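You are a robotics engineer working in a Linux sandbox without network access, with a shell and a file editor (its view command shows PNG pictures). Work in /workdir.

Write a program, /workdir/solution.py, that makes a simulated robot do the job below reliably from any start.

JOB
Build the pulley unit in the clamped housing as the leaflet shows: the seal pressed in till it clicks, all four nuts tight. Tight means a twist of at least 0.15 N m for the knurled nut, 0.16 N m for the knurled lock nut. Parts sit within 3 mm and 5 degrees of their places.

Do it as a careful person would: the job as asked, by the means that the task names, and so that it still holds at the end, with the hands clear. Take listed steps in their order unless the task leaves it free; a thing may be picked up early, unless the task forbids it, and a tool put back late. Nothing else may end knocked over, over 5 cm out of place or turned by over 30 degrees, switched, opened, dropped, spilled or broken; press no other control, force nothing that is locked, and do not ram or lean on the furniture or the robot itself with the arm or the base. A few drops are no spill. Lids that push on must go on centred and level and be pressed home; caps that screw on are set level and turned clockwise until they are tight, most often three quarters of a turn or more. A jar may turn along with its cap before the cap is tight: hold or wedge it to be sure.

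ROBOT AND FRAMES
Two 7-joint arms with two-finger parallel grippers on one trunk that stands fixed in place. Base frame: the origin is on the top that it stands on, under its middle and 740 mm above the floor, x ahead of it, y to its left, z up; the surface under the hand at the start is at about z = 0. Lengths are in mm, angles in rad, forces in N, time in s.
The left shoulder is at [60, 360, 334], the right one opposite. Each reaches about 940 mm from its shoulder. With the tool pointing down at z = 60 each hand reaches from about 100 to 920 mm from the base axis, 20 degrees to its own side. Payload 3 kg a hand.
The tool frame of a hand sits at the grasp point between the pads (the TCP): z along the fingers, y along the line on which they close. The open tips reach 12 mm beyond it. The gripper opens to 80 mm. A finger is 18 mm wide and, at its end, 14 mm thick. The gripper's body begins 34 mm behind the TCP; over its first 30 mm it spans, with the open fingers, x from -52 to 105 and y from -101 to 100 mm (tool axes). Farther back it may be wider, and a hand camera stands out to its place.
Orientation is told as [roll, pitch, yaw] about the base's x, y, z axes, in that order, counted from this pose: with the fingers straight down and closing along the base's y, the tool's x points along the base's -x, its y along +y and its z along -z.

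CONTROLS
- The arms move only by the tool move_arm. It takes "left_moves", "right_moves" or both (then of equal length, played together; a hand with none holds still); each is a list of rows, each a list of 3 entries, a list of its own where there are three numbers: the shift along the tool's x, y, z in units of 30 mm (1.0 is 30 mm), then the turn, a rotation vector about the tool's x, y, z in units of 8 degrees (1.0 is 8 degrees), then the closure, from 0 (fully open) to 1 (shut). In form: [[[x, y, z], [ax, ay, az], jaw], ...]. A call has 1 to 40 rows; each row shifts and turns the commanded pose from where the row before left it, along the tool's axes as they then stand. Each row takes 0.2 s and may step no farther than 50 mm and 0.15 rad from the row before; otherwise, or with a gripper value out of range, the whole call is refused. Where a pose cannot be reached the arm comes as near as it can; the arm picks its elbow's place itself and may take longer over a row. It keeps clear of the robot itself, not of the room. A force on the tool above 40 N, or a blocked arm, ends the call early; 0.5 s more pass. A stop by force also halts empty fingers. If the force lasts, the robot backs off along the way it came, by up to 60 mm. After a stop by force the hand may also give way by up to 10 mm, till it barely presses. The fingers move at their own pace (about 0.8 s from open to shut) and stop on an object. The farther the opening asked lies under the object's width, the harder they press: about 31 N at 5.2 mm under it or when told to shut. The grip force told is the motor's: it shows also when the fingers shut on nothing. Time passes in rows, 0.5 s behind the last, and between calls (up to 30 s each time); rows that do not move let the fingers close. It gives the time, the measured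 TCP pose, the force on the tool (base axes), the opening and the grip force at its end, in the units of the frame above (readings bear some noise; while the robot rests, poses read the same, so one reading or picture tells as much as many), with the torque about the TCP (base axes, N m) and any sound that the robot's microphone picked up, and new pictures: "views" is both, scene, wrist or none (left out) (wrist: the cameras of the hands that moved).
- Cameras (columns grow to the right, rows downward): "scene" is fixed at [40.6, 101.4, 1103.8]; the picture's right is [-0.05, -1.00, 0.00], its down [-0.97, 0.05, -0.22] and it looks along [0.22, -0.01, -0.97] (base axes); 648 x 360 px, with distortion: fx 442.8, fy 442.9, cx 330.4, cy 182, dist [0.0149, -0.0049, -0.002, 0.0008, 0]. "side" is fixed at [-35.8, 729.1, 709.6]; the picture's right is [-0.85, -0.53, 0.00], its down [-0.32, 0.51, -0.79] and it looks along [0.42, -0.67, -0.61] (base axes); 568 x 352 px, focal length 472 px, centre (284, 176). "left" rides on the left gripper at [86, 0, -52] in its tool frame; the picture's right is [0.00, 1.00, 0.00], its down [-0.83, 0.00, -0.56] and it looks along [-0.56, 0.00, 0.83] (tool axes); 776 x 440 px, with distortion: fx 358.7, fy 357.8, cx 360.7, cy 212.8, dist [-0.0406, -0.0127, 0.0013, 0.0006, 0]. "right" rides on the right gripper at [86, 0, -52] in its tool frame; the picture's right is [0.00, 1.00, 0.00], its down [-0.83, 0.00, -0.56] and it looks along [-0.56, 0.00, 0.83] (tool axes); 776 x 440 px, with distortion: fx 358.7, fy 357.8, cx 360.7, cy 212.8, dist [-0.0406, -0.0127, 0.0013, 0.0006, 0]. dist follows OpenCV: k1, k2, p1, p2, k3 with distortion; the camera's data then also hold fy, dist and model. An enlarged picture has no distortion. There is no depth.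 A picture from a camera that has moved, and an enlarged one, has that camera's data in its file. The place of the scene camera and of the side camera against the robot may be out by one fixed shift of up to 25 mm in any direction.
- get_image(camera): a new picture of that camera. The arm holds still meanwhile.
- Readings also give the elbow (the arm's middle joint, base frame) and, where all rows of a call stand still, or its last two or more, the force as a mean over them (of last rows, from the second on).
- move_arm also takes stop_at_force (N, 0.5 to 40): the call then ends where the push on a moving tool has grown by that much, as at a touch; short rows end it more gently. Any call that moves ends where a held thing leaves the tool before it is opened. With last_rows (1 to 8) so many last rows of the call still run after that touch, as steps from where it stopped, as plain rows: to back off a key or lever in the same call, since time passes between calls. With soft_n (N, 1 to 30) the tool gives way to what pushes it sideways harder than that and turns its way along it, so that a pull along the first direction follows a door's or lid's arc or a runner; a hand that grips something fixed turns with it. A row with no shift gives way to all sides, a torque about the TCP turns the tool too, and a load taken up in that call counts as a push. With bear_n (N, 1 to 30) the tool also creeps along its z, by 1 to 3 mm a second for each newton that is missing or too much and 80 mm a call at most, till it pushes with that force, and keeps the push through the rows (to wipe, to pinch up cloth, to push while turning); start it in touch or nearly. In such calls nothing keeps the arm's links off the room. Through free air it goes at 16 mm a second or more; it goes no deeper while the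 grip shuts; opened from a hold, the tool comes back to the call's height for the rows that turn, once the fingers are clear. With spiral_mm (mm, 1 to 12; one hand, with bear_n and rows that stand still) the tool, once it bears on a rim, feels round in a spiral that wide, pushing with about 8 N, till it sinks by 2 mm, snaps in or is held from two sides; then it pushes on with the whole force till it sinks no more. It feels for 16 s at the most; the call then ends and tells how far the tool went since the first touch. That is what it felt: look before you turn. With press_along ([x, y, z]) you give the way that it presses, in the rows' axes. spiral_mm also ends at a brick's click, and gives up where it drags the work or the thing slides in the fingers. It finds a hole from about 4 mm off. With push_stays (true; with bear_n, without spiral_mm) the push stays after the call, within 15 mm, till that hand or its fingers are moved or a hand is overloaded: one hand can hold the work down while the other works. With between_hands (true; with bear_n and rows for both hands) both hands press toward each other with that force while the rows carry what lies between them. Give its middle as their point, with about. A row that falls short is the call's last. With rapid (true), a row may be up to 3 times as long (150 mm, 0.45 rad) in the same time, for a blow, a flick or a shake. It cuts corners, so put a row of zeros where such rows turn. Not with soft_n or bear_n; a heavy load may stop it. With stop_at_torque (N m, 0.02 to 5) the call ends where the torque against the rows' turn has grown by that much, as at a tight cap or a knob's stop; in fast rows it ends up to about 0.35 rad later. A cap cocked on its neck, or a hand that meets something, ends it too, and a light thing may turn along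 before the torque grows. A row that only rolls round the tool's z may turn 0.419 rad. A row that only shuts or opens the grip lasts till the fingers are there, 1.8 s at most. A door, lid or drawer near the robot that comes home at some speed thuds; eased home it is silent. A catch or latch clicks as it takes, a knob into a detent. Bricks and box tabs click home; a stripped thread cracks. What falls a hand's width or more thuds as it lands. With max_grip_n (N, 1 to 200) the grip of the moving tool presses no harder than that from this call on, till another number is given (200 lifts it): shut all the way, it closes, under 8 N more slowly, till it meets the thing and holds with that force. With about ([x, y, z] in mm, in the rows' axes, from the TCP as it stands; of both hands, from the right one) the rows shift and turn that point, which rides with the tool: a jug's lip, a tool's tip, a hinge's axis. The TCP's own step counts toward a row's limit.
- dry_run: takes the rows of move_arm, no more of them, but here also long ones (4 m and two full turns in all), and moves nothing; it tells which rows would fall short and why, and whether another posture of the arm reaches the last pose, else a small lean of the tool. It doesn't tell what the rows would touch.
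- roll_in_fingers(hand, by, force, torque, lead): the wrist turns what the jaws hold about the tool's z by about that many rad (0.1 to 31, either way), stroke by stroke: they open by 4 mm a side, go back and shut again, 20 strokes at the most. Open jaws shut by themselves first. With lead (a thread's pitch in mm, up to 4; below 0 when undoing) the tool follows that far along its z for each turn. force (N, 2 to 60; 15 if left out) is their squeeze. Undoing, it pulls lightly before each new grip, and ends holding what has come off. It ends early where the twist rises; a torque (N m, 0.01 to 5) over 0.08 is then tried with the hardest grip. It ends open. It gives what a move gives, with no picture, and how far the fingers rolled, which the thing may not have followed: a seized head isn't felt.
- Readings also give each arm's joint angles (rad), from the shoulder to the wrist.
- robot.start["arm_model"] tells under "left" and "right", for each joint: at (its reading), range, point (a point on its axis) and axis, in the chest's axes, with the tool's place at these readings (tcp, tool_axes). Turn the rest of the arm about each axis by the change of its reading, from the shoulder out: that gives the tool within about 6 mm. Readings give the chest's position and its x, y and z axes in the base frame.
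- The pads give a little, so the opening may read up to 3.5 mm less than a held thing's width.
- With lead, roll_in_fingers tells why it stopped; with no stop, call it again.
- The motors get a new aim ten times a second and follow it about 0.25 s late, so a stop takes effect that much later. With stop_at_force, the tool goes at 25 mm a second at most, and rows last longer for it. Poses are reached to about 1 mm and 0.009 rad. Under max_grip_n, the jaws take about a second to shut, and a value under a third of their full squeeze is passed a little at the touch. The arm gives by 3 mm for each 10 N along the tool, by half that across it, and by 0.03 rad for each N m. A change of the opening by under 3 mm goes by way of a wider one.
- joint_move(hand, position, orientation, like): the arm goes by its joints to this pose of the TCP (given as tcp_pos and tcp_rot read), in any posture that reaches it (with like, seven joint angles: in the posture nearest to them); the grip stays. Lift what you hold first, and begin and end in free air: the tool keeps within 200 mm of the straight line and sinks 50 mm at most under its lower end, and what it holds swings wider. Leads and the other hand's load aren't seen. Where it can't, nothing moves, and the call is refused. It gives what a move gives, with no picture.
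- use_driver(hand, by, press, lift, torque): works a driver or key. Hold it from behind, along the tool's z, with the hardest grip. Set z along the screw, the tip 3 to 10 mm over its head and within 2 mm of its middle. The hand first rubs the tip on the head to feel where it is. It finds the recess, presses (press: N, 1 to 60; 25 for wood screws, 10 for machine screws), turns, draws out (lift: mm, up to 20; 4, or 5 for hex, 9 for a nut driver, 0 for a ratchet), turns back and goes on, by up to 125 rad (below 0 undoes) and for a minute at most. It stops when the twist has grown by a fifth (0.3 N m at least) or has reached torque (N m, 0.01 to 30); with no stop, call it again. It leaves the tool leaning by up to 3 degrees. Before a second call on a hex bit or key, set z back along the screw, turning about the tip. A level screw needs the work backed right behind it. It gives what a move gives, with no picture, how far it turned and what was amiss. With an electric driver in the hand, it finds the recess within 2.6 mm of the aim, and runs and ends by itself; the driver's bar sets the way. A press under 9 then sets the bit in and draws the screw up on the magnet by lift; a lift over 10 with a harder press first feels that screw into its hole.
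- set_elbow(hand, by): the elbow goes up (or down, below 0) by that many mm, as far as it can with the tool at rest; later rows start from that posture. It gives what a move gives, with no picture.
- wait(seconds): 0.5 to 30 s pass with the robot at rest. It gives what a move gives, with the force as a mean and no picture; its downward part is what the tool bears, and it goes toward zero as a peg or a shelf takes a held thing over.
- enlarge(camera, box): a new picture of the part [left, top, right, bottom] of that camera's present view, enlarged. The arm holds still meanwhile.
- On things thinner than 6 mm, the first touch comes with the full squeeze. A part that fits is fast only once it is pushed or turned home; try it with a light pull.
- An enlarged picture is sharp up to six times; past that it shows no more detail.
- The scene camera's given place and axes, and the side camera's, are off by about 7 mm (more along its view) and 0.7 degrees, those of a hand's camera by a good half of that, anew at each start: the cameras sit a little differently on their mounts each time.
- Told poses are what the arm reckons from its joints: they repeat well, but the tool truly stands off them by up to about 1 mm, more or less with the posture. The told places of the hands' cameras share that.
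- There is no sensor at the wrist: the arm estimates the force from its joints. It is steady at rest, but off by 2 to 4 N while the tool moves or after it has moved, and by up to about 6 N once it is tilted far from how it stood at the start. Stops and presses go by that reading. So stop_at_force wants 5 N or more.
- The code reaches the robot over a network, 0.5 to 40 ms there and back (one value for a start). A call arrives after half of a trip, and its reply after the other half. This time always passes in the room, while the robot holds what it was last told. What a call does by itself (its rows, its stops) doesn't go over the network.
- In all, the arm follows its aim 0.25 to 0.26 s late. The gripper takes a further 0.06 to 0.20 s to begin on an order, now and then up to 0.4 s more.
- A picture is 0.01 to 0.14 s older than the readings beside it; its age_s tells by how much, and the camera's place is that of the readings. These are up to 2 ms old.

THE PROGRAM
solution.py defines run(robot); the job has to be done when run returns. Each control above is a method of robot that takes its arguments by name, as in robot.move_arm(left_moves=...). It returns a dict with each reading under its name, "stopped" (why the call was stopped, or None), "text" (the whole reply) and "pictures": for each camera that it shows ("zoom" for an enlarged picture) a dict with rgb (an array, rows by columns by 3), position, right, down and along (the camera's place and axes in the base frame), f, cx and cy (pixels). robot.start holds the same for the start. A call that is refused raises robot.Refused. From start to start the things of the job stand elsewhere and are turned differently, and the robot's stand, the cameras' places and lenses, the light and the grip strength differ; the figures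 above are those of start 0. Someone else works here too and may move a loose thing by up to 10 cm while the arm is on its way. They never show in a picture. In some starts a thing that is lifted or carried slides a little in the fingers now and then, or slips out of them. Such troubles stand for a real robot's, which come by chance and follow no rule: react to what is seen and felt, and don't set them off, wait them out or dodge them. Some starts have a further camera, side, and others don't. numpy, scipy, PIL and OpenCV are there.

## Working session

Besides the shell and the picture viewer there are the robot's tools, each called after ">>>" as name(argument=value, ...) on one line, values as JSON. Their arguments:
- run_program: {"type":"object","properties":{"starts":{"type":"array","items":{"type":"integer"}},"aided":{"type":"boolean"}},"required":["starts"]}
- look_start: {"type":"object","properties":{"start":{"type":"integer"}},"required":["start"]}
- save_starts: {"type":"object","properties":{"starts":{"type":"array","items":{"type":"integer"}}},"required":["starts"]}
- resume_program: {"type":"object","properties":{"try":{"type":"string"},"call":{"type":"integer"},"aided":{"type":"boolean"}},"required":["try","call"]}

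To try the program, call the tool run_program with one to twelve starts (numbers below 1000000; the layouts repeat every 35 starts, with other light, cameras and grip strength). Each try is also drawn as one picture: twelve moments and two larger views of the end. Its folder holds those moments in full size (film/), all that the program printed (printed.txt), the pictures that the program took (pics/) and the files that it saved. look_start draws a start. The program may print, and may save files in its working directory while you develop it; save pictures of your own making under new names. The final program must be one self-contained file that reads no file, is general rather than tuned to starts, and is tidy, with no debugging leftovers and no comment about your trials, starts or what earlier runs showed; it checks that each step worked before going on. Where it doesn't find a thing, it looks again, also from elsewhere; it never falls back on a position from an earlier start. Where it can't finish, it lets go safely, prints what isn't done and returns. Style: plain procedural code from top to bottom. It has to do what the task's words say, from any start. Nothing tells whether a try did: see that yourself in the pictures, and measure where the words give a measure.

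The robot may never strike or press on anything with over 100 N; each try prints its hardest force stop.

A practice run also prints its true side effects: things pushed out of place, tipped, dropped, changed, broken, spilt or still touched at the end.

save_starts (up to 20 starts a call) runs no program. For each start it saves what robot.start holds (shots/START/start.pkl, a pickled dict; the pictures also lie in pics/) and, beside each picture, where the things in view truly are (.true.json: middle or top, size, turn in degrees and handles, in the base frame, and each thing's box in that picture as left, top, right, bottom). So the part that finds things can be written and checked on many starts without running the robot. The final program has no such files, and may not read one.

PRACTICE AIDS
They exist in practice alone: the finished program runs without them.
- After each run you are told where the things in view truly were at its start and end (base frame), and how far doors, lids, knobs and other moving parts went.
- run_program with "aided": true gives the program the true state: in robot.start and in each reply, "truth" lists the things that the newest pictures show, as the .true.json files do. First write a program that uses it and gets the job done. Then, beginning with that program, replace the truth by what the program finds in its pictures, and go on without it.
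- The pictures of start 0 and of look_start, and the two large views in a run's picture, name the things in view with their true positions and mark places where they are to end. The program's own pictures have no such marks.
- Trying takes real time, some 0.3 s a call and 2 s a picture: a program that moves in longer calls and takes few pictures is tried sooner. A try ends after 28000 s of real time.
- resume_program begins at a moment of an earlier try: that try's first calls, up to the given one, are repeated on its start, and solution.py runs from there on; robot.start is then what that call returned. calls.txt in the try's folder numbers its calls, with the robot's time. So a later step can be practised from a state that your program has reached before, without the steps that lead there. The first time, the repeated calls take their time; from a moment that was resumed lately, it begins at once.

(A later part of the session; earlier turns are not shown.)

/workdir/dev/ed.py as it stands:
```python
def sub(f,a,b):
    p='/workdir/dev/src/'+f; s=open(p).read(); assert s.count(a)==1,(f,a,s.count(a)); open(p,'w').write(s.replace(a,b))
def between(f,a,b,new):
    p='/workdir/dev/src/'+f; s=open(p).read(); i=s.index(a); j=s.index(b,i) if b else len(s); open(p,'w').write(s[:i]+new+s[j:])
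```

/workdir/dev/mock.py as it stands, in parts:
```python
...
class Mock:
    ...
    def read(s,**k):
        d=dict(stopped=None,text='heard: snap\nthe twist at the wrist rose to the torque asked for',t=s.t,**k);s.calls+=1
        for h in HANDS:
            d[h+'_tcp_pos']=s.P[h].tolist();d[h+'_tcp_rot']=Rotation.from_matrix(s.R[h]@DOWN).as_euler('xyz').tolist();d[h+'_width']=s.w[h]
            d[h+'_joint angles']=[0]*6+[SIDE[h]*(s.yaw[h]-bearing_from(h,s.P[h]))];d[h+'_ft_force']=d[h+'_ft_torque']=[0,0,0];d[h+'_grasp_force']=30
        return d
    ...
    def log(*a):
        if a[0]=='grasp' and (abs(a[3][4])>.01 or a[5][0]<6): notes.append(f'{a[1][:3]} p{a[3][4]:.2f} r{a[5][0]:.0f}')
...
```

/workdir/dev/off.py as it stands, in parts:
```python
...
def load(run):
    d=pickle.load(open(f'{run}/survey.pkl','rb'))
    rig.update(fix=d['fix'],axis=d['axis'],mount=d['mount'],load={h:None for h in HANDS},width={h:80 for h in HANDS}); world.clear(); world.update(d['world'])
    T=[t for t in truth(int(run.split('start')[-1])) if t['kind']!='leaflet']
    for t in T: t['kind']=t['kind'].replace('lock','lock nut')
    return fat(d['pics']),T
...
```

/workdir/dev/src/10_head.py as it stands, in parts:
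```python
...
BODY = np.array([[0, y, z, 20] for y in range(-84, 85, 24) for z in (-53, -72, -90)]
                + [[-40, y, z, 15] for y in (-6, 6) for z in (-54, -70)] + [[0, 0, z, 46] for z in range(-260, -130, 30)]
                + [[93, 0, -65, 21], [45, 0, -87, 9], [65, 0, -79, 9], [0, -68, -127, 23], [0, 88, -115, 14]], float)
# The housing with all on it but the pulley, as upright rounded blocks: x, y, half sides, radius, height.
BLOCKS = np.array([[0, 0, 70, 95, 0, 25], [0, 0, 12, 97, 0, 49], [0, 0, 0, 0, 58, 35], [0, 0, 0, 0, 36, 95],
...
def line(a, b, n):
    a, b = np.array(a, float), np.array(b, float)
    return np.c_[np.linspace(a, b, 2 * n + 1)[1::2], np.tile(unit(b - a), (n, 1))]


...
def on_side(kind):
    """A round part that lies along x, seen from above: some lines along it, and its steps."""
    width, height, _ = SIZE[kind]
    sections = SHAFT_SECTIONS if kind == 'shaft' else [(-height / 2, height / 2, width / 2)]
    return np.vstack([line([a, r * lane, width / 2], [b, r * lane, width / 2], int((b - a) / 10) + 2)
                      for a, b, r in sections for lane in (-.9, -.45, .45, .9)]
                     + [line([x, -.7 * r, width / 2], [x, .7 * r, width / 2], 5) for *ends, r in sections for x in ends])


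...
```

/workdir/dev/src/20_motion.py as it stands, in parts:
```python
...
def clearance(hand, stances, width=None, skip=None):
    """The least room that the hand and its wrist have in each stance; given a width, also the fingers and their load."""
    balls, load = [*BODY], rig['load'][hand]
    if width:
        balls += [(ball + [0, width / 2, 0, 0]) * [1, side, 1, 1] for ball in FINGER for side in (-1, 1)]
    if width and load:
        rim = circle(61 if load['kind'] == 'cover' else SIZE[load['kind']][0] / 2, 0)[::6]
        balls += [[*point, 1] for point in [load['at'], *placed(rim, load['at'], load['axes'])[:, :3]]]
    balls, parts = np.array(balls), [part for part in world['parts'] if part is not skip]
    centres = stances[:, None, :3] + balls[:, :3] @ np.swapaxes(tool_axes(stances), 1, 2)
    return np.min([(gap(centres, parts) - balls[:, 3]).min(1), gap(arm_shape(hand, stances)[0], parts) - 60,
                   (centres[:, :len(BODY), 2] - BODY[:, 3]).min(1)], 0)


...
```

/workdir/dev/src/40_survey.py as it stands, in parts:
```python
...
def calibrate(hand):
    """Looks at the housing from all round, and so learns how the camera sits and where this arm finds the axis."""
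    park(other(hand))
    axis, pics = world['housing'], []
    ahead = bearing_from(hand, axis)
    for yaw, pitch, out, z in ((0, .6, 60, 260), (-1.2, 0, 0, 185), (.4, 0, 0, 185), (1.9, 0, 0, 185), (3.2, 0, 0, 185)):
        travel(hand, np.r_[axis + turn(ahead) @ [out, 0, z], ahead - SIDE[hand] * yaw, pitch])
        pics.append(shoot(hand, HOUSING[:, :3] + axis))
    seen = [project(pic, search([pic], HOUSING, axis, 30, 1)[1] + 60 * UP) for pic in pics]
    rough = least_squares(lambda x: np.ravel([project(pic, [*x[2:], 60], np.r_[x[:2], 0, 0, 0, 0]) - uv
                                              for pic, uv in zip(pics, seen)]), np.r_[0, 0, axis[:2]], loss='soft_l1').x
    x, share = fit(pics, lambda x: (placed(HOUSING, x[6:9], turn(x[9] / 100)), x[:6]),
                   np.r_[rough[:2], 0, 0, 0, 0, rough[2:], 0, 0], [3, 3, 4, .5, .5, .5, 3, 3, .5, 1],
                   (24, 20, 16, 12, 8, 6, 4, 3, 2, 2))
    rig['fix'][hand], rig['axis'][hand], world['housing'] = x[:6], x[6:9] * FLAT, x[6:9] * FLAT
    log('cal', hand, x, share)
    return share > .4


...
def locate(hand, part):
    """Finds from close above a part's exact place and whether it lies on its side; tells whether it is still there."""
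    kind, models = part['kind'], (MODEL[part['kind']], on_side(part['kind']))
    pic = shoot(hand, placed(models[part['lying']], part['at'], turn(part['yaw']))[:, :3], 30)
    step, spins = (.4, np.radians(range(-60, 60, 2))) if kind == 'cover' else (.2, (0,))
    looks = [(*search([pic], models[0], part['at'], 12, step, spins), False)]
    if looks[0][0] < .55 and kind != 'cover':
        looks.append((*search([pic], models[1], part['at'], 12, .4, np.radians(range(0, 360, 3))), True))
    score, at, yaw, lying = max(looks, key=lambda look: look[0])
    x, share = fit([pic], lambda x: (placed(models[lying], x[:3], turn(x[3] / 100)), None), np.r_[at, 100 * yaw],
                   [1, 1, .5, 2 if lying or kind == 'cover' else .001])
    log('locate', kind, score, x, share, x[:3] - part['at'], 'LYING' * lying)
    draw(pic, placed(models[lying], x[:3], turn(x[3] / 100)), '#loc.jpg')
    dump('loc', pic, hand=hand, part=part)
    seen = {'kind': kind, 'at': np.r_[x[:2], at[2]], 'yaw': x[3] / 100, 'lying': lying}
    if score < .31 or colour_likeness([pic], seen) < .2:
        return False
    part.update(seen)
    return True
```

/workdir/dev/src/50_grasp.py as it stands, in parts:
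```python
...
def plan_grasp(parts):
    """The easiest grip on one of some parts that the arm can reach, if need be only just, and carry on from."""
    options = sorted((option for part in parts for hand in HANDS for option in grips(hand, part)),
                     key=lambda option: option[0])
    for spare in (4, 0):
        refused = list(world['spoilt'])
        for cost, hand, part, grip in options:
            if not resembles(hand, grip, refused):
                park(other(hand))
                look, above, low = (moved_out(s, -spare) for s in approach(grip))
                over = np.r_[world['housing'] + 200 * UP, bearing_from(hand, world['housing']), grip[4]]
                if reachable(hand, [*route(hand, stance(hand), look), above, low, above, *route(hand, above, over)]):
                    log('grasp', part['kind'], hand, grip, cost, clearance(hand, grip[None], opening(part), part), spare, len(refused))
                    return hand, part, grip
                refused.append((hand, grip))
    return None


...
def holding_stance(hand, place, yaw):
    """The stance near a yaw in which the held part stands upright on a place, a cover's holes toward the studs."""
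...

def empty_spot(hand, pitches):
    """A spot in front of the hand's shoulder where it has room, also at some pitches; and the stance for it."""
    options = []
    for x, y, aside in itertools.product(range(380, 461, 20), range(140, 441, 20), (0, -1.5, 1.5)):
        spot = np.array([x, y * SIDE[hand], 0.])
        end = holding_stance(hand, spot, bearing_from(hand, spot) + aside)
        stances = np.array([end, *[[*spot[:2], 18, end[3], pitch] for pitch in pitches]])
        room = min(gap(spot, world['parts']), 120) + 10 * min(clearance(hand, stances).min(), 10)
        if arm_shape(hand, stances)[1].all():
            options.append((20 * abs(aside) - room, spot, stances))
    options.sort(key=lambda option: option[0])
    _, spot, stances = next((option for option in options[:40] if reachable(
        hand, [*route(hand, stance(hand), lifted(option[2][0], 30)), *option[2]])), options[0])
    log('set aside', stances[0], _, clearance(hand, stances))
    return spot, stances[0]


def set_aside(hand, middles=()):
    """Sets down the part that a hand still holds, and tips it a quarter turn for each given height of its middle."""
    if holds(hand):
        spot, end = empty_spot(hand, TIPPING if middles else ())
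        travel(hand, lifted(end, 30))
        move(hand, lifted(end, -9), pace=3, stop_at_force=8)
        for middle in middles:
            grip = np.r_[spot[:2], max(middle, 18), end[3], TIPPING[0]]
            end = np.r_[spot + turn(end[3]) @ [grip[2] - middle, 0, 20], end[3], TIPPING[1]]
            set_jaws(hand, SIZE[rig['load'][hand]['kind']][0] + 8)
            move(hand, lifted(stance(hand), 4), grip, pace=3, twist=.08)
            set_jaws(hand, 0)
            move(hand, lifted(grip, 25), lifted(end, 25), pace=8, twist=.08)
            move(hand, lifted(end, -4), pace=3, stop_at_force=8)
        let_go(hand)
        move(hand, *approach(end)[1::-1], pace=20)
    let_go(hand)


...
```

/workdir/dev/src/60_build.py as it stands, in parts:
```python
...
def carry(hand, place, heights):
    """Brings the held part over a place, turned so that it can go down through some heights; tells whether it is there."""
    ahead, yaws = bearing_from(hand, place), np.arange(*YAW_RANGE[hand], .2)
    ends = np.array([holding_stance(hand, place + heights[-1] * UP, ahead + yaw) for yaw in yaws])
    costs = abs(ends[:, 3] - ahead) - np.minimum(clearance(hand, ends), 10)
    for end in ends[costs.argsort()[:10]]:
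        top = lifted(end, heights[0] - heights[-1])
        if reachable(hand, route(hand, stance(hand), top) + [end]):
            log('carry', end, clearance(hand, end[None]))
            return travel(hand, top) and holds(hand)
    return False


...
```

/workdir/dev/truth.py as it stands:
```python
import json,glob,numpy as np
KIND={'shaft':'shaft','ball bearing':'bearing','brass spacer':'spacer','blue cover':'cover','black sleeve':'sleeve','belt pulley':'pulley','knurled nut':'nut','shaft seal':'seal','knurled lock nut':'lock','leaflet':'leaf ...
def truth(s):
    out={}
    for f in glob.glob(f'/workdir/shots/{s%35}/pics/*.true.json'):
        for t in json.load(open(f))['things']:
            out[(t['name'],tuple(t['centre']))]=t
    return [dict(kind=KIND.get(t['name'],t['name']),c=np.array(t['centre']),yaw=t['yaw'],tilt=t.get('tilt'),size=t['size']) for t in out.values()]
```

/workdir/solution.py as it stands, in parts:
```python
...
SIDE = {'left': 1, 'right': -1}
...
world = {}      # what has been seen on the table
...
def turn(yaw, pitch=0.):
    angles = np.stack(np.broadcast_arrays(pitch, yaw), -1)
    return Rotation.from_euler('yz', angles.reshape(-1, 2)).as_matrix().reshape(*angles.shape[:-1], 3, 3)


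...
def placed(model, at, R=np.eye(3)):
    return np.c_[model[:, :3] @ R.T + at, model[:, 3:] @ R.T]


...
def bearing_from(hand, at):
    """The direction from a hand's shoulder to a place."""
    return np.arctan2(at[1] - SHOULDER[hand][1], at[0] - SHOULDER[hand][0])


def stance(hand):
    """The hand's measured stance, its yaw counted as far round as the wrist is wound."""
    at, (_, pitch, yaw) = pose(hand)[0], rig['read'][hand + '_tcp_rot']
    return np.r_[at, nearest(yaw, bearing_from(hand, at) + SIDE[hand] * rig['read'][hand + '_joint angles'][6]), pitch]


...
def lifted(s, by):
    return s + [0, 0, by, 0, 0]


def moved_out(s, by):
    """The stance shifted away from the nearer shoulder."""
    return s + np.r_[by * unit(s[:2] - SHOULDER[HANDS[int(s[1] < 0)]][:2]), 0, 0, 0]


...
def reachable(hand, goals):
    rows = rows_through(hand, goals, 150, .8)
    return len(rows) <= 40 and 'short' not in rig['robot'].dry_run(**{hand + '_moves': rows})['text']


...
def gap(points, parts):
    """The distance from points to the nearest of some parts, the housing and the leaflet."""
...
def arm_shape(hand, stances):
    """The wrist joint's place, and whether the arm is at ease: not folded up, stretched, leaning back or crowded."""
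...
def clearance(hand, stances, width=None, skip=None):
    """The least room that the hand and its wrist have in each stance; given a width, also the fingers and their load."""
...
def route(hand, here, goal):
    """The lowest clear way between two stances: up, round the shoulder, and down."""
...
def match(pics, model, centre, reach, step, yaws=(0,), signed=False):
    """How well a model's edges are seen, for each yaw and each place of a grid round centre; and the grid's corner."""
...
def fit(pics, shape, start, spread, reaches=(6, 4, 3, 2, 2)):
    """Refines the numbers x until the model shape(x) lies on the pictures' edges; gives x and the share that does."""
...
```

```bash
cd /workdir; ls runs | tail -12; cat dev/seg.sh; cat dev/odd.py; cat dev/off.py
```

```text
028_start149
028_start150
028_start154
028_start155
028_start158
028_start173
029_start149
030_start149
031_start149
032_start149
033_start149
034_start149
#!/bin/bash
# seg.sh run from to [width] : log between two call numbers, without pictures and the survey's moves
awk -v a=$2 -v b=$3 '{ if (match($0,/^    #[0-9]+/)) n=substr($0,6,RLENGTH-5)+0; if(n>=a&&n<=b) print }' runs/$1/log.txt | grep -vE '^    #[0-9]+ pic$|, 0\.[56]\] F.*w(80|79)' | sed -E 's/, /,/g; s/^ +//; s/ move / /; s/stopped in row ([0-9]+) \((left|right) hand\)/STOP\1/; s/; the commanded pose.*//; s/the force on the tool changed by as much as was asked/force/; s/([0-9])\.0\b/\1/g; s/the (left|right) tool went since the first touch/went/' | cut -c1-${4:-150}
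import sys,re
# odd.py run... : the unusual lines of logs, each with a little context
for run in sys.argv[1:]:
    L=[l.rstrip() for l in open(run+'/log.txt') if not re.match(r'    #\d+ pic$',l)]
    print('==',run)
    first=True;out=[]
    for i,l in enumerate(L):
        if l.startswith('EXPERIMENT'): break
        bad=l.startswith('lost') or 'out of reach' in l or 'blocked' in l or 'left the' in l or 'leaves' in l or 'thud' in l or 'pop' in l or 'crack' in l or 'exceed' in l
        if l.startswith('locate') and float(re.search(r' (-?\d\.\d+) \[',l).group(1))<.45: bad=True
        if l.startswith('level'):
            z,sc=map(float,l.split()[1:3]); seat=float(L[i-1].split()[-1]) if L[i-1].startswith('height') else 0
            if sc<.4 or abs(z-seat)>2.5: bad=True;L[i]+=' '+L[i-1][:30]
        if l.startswith('set aside') or 'first touch' in l: bad=True
        if 'stopped' in l and 'roll' not in l and 'as much as was asked' not in l: bad=True
        if bad: out.append(i)
    for i in out: print(re.sub(r'(\d)\.0\b',r'\1',L[i].strip().replace(', ',','))[:230])
import glob,pickle,sys,time
sys.path.insert(0,'/workdir/dev')
for f in sorted(glob.glob('/workdir/dev/src/*.py')): exec(compile(open(f).read(),f,'exec'))
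from truth import truth
def log(*a): print(*[np.round(v,2).tolist() if isinstance(v,(np.ndarray,float,np.floating)) else v for v in a])
def fat(pics):
    for p in pics:
        p['rgb']=cv2.imdecode(p['rgb'],1); p['soft']=cv2.GaussianBlur(np.sqrt(p['rgb'].astype(np.float32)+4)*16,(0,0),.8)
    return pics
def load(run):
    d=pickle.load(open(f'{run}/survey.pkl','rb'))
    rig.update(fix=d['fix'],axis=d['axis'],mount=d['mount'],load={h:None for h in HANDS},width={h:80 for h in HANDS}); world.clear(); world.update(d['world'])
    T=[t for t in truth(int(run.split('start')[-1])) if t['kind']!='leaflet']
    for t in T: t['kind']=t['kind'].replace('lock','lock nut')
    return fat(d['pics']),T
def draw(pic,E,name=None,fix=None,k=1):
    im=cv2.resize(pic['rgb'][:,:,::-1],None,fx=k,fy=k,interpolation=cv2.INTER_CUBIC)
    for u,v in project(pic,E[:,:3],fix):
        if abs(u)+abs(v)<1e4: cv2.circle(im,(int(((u+.5)*k-.5)*16),int(((v+.5)*k-.5)*16)),14,(0,255,0),-1,cv2.LINE_AA,4)
    if name: cv2.imwrite(name,im)
    return im
```

```bash
cd /workdir; grep -n -B8 -A6 "out of reach" runs/034_start149/log.txt | grep -v ' pic$' | cut -c1-330 | head -40
```

```text
555-    #466 1539 move r [313.7, -75.8, 175.4, 0.84, -0.15] F[0.9, 2.5, 0.5] T0.24 w44.7/0.1
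556-    #467 1540 move r [314.6, -75.8, 153.4, 0.84, -0.15] F[0.4, 1.4, 1.1] T0.09 w44.7/0.0
557-    #468 1542 move r [314.7, -75.8, 153.3, 0.84, -0.15] F[0.3, 1.2, 1.1] T0.09 w31.2/21.8
558-    #469 1544 move r [314.5, -75.4, 191.2, 0.84, -0.15] F[0.8, 2.0, -1.7] T0.14 w31.2/22.3
559-set aside [380.14, -339.99, 15.8, 0.06, -0.15] -205.88 [44.87, 9.46, 8.59]
560-    #470 1549 move r [379.6, -340.0, 47.0, 0.07, -0.15] F[-0.5, 1.6, -0.5] T0.13 w31.2/22.1
561-    #471 1552 move r [380.3, -340.4, 15.7, 0.06, -0.15] F[0.2, 1.2, -0.4] T0.23 w31.2/22.6 stopped in row 13 (right hand): the force on the tool changed by as much as was asked; the commanded pose now lies on the row's line, as far along as the tool got
562-    #472 1553 move r [380.4, -340.4, 15.6, 0.06, -0.15] F[0.3, 1.5, 0.0] T0.1 w40.3/0.1
563:    #473 1554 move r [381.1, -340.3, 19.8, 0.06, -0.28] F[2.0, 1.1, -0.2] T0.26 w40.3/0.0 right hand out of reach, approached as far as the arm can: row 5 (row 5: joint 6 at its end (1 is at the shoulder); short by 1.0 mm and 0.07 rad)
564-    #474 1556 move r [381.2, -339.8, 19.7, 0.06, -0.28] F[2.1, 1.2, 0.1] T0.03 w31.0/22.1
565:    #475 1556 move r [381.1, -339.9, 21.4, 0.06, -0.29] F[2.2, 0.5, -0.8] T0.05 w31.0/21.8 right hand out of reach, approached as far as the arm can: row 1 (row 1: joint 4, 6 at its end (1 is at the shoulder); short by 6.0 mm and 0.07 rad)
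566-    #476 1558 move r [385.1, -339.8, 19.5, 0.06, 0.1] F[0.8, 1.1, -0.1] T0.26 w30.8/21.9 stopped in row 5 (right hand): the force on the tool changed by as much as was asked; the commanded pose now lies on the row's line, as far along as the tool got
567-    #477 1559 move r [385.0, -339.8, 19.4, 0.06, 0.1] F[1.0, 1.3, 0.3] T0.16 w39.6/0.1
568-    #478 1564 move r [379.8, -339.8, 18.8, 0.07, -0.5] F[1.3, 1.7, -1.0] T0.17 w39.6/0.0
569-    #479 1565 move r [379.8, -339.8, 18.8, 0.07, -0.5] F[0.9, 1.6, -1.3] T0.14 w30.6/22.2
570-    #480 1570 move r [382.3, -340.1, 44.3, 0.07, 0.85] F[-0.7, 1.7, 0.9] T0.07 w30.6/21.7
571-    #481 1573 move r [381.7, -339.6, 19.0, 0.07, 0.85] F[-1.0, 2.0, 1.1] T0.1 w30.6/22.2 stopped in row 11 (right hand): the force on the tool changed by as much as was asked; the commanded pose now lies on the row's line, as far along as the tool got
```

```bash
cd /workdir; cp -r dev/src dev/src_v4a; python - <<'E'
exec(open('dev/ed.py').read())
between('50_grasp.py','def empty_spot','def set_aside','''def empty_spot(hand, pitches):
    """A spot ahead of the hand's shoulder with room and reach to spare, also at some pitches; and the stance for it."""
    options = []
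    for x, y, aside in itertools.product(range(380, 461, 20), range(140, 441, 20), (0, -1.5, 1.5)):
        spot = np.array([x, y * SIDE[hand], 0.])
        end = holding_stance(hand, spot, bearing_from(hand, spot) + aside)
        stances = np.array([end, *[[*spot[:2], 18, end[3], pitch] for pitch in pitches]])
        room = min(gap(spot, world['parts']), 120) + 10 * min(clearance(hand, stances).min(), 10)
        if arm_shape(hand, stances)[1].all():
            options.append((20 * abs(aside) - room, spot, stances))
    options.sort(key=lambda option: option[0])
    for _, spot, stances in options:
        way = route(hand, stance(hand), lifted(stances[0], 30))
        if reachable(hand, way + [stances[0]] + [moved_out(s, -35) for s in stances[1:]]):
            log('set aside', stances[0], _, clearance(hand, stances))
            return spot, stances[0]
    return options[0][1], options[0][2][0]


''')
sub('50_grasp.py','for cost, hand, part, grip in options:','for _, hand, part, grip in options:')
sub('50_grasp.py',"hand, grip, cost, clearance","hand, grip, _, clearance")
sub('40_survey.py',"""    x, share = fit([pic], lambda x: (placed(models[lying], x[:3], turn(x[3] / 100)), None), np.r_[at, 100 * yaw],
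                   [1, 1, .5, 2 if lying or kind == 'cover' else .001])
    log('locate', kind, score, x, share,""","""    x, _ = fit([pic], lambda x: (placed(models[lying], x[:3], turn(x[3] / 100)), None), np.r_[at, 100 * yaw],
               [1, 1, .5, 2 if lying or kind == 'cover' else .001])
    log('locate', kind, score, x, _,""")
E
cat > dev/final.py <<'E'
import re,glob,ast,builtins,sys
src=''
for f in sorted(glob.glob('/workdir/dev/src/*.py')):
    s=open(f).read().strip('\n')
    s='\n'.join(l for l in s.split('\n') if not re.match(r'\s*(log|draw|keep|dump|experiment)\(',l))
    src+=s+'\n\n\n'
src=src.rstrip('\n')+'\n'
open('/workdir/solution.py','w').write(src)
t=ast.parse(src)
print('lines',src.count('\n'),'longest',max(map(len,src.split('\n'))))
for i,l in enumerate(src.split('\n'),1):
    if len(l)>120: print('long',i,len(l),l[:60])
# unused and undefined names
top=set()
for n in t.body:
    if isinstance(n,(ast.FunctionDef,ast.ClassDef)): top.add(n.name)
    elif isinstance(n,ast.Assign): top|={x.id for x in n.targets}
    elif isinstance(n,(ast.Import,ast.ImportFrom)): top|={a.asname or a.name for a in n.names}
loads={n.id for n in ast.walk(t) if isinstance(n,ast.Name) and isinstance(n.ctx,ast.Load)}
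print('unused top',top-loads)
for f in t.body:
    if isinstance(f,ast.FunctionDef):
        st={n.id for n in ast.walk(f) if isinstance(n,ast.Name) and isinstance(n.ctx,ast.Store)}|{a.arg for n in ast.walk(f) if isinstance(n,ast.arguments) for a in n.args+[x for x in (n.vararg,n.kwarg) if x]}|{n.name for n in ast.walk(f) if isinstance(n,(ast.FunctionDef,ast.ExceptHandler)) and n is not f and n.name}
        ld={n.id for n in ast.walk(f) if isinstance(n,ast.Name) and isinstance(n.ctx,ast.Load)}
        if st-ld-{'_'}: print(f.name,'unused',st-ld-{'_'})
        if ld-st-top-set(dir(builtins)): print(f.name,'UNDEFINED',ld-st-top-set(dir(builtins)))
        if st&top: print(f.name,'shadows',st&top)
E
python dev/final.py; cat dev/mock.py | head -60
```

```text
lines 983 longest 123
long 39 121                 + [[-40, y, z, 15] for y in (-6, 6) for z in
long 97 121                      + [line([x, -.7 * r, width / 2], [x, .7
long 254 121     """The least room that the hand and its wrist have in ea
long 486 121     for yaw, pitch, out, z in ((0, .6, 60, 260), (-1.2, 0, 0
long 773 123     """Brings the held part over a place, turned so that it 
unused top {'run'}
move UNDEFINED {'rest', 'pace', 'twist'}
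match unused {'score'}
# kinematic stand-in for the robot: finds crashes and checks the planner. usage: mock.py layouts...
exec(open('/workdir/dev/off.py').read())
import truth as TT
draw=dump=experiment=lambda *a,**k:None;keep=lambda v:0
class Mock:
    class Refused(Exception): pass
    def __init__(s):
        s.start=pickle.load(open('/workdir/shots/0/start.pkl','rb'));s.t=0;s.calls=0;s.minroom=(99,)
        s.P={h:np.array(s.start[h+'_tcp_pos']) for h in HANDS};s.R={h:DOWN.copy() for h in HANDS};s.w={h:80 for h in HANDS};s.yaw={h:0 for h in HANDS}
    def read(s,**k):
        d=dict(stopped=None,text='heard: snap\nthe twist at the wrist rose to the torque asked for',t=s.t,**k);s.calls+=1
        for h in HANDS:
            d[h+'_tcp_pos']=s.P[h].tolist();d[h+'_tcp_rot']=Rotation.from_matrix(s.R[h]@DOWN).as_euler('xyz').tolist();d[h+'_width']=s.w[h]
            d[h+'_joint angles']=[0]*6+[SIDE[h]*(s.yaw[h]-bearing_from(h,s.P[h]))];d[h+'_ft_force']=d[h+'_ft_torque']=[0,0,0];d[h+'_grasp_force']=30
        return d
    def move_arm(s,**k):
        for h in HANDS:
            rows=k.get(h+'_moves',[]);assert len(rows)<=40
            for a,b,c in rows:
                b=np.radians(8)*np.array(b);assert np.linalg.norm(a)*30<=50 and 0<=c<=1,(a,c)
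                assert np.linalg.norm(b)<=.15 or (np.linalg.norm(a)==0 and not b[:2].any() and abs(b[2])<=.419),b
                s.P[h]=s.P[h]+s.R[h]@a*30;s.R[h]=s.R[h]@Rotation.from_rotvec(b).as_matrix();s.t+=.2
                e=Rotation.from_matrix(s.R[h]@DOWN).as_euler('xyz');s.yaw[h]=nearest(e[2],s.yaw[h]);s.w[h]=80*(1-c) if c<1 else SIZE[s.kind][0]-1
                rel=SIDE[h]*(s.yaw[h]-bearing_from(h,s.P[h]))
                if not -3.65<rel<2.08: s.minroom=(-99,'wrist',h,s.P[h].round(),round(rel,2))
                if 'housing' in world and np.linalg.norm((s.P[h]-world['housing'])[:2])>75 and s.P[h][2]<300:
                    near=min(world['parts'],key=lambda p:np.linalg.norm((p['at']-s.P[h])[:2]),default=None)
                    r=clearance(h,np.r_[s.P[h],s.yaw[h],e[1]][None],s.w[h],near if near and near['kind']==s.kind else None)[0]
                    if r<s.minroom[0]: s.minroom=(round(float(r),1),s.kind,h,s.P[h].round().tolist())
        return s.read()
    def dry_run(s,**k): return dict(text='')
    def roll_in_fingers(s,**k): return s.read()
    def wait(s,**k): return s.read()
    def enlarge(s,camera,box):
        m=rig['mount'][camera];A=s.R[camera]@m['axes'];k=776/(box[2]-box[0]);assert 0<=box[0]<box[2]<=776 and 0<=box[1]<box[3]<=440,box
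        return s.read(pictures={'zoom':dict(rgb=np.random.randint(90,110,(440,776,3),np.uint8),position=s.P[camera]+s.R[camera]@m['at'],right=A[:,0],down=A[:,1],along=A[:,2],f=m['f']*k,cx=(m['centre'][0]-box[0])*k,cy=(m['centre'][1]-box[1])*k)})
HY={}
def layout(n):
    T=TT.truth(n);L=[t for t in T if t['kind']=='leaflet'][0];y0=np.radians(L['yaw']+90);world['leaflet']=[L['c']*FLAT+turn(y0)@[-96,0,0],y0]
    ho=[t for t in T if t['kind']=='holder'];H=pickle.load(open('/workdir/tmp/housings.pkl','rb'))[n]
    world['housing']=np.r_[H,0.];rig['axis']={h:world['housing'] for h in HANDS};world['parts']=[]
    for t in T:
        k=t['kind'].replace('lock','lock nut')
        if k in SIZE:
            p=dict(kind=k,at=t['c']*FLAT,yaw=np.radians(t['yaw']),lying=k=='shaft' and t['c'][2]<50,merit=1)
            if p['lying']: p['yaw']+=np.pi/2
            if k=='cover': p['at']=p['at']+turn(p['yaw'])@COVER_OFF;p['yaw']+=COVER_YAW
            world['parts'].append(p)
COVER_OFF=np.array([0,-12.,0]);COVER_YAW=np.pi/2
exec(open('/workdir/dev/mock_stubs.py').read())
for n in map(int,sys.argv[1:]):
    robot=Mock();robot.kind='shaft';notes=[];t0=time.time()
    def log(*a):
        if a[0]=='grasp' and (abs(a[3][4])>.01 or a[5][0]<6): notes.append(f'{a[1][:3]} p{a[3][4]:.2f} r{a[5][0]:.0f}')
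    survey=lambda:layout(n)
    run(robot);print(n,f'{robot.t:.0f}s',robot.calls,robot.minroom,*notes,f'cpu{time.time()-t0:.0f}',flush=True)
```

```bash
cd /workdir; python - <<'E'
exec(open('dev/ed.py').read())
sub('10_head.py',"""                + [[-40, y, z, 15] for y in (-6, 6) for z in (-54, -70)] + [[0, 0, z, 46] for z in range(-260, -130, 30)]
""","""                + [[-40, y, z, 15] for y in (-6, 6) for z in (-54, -70)]
                + [[0, 0, z, 46] for z in range(-260, -130, 30)]
""")
sub('10_head.py',"""    return np.vstack([line([a, r * lane, width / 2], [b, r * lane, width / 2], int((b - a) / 10) + 2)
                      for a, b, r in sections for lane in (-.9, -.45, .45, .9)]
                     + [line([x, -.7 * r, width / 2], [x, .7 * r, width / 2], 5) for *ends, r in sections for x in ends])
""","""    z = width / 2
    return np.vstack([line([a, r * lane, z], [b, r * lane, z], int((b - a) / 10) + 2)
                      for a, b, r in sections for lane in (-.9, -.45, .45, .9)]
                     + [line([x, -.7 * r, z], [x, .7 * r, z], 5) for *ends, r in sections for x in ends])
""")
sub('20_motion.py','"""The least room that the hand and its wrist have in each stance; given a width, also the fingers and their load."""','"""The least room that the hand and its wrist have in each stance; given a width, also the fingers and load."""')
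sub('40_survey.py',"""    for yaw, pitch, out, z in ((0, .6, 60, 260), (-1.2, 0, 0, 185), (.4, 0, 0, 185), (1.9, 0, 0, 185), (3.2, 0, 0, 185)):""","""    for yaw, pitch, out, z in [(0, .6, 60, 260)] + [(yaw, 0, 0, 185) for yaw in (-1.2, .4, 1.9, 3.2)]:""")
sub('60_build.py','"""Brings the held part over a place, turned so that it can go down through some heights; tells whether it is there."""','"""Brings the held part over a place, turned so that it can go down through some heights; tells if it is there."""')
E
python dev/final.py; timeout 300 python dev/mock.py 16 23 2>&1 | tail -5
```

```text
lines 985 longest 120
unused top {'run'}
move UNDEFINED {'twist', 'pace', 'rest'}
match unused {'score'}
The pulley unit is built.
16 657s 275 (12.2, 'bearing', 'right', [432.0, -74.0, 17.0]) cov p0.45 r38 nut p0.22 r45 cpu70
The pulley unit is built.
23 659s 276 (4.0, 'nut', 'right', [579.0, -255.0, 76.0]) nut p-0.07 r4 pul p0.45 r34 cpu68
```

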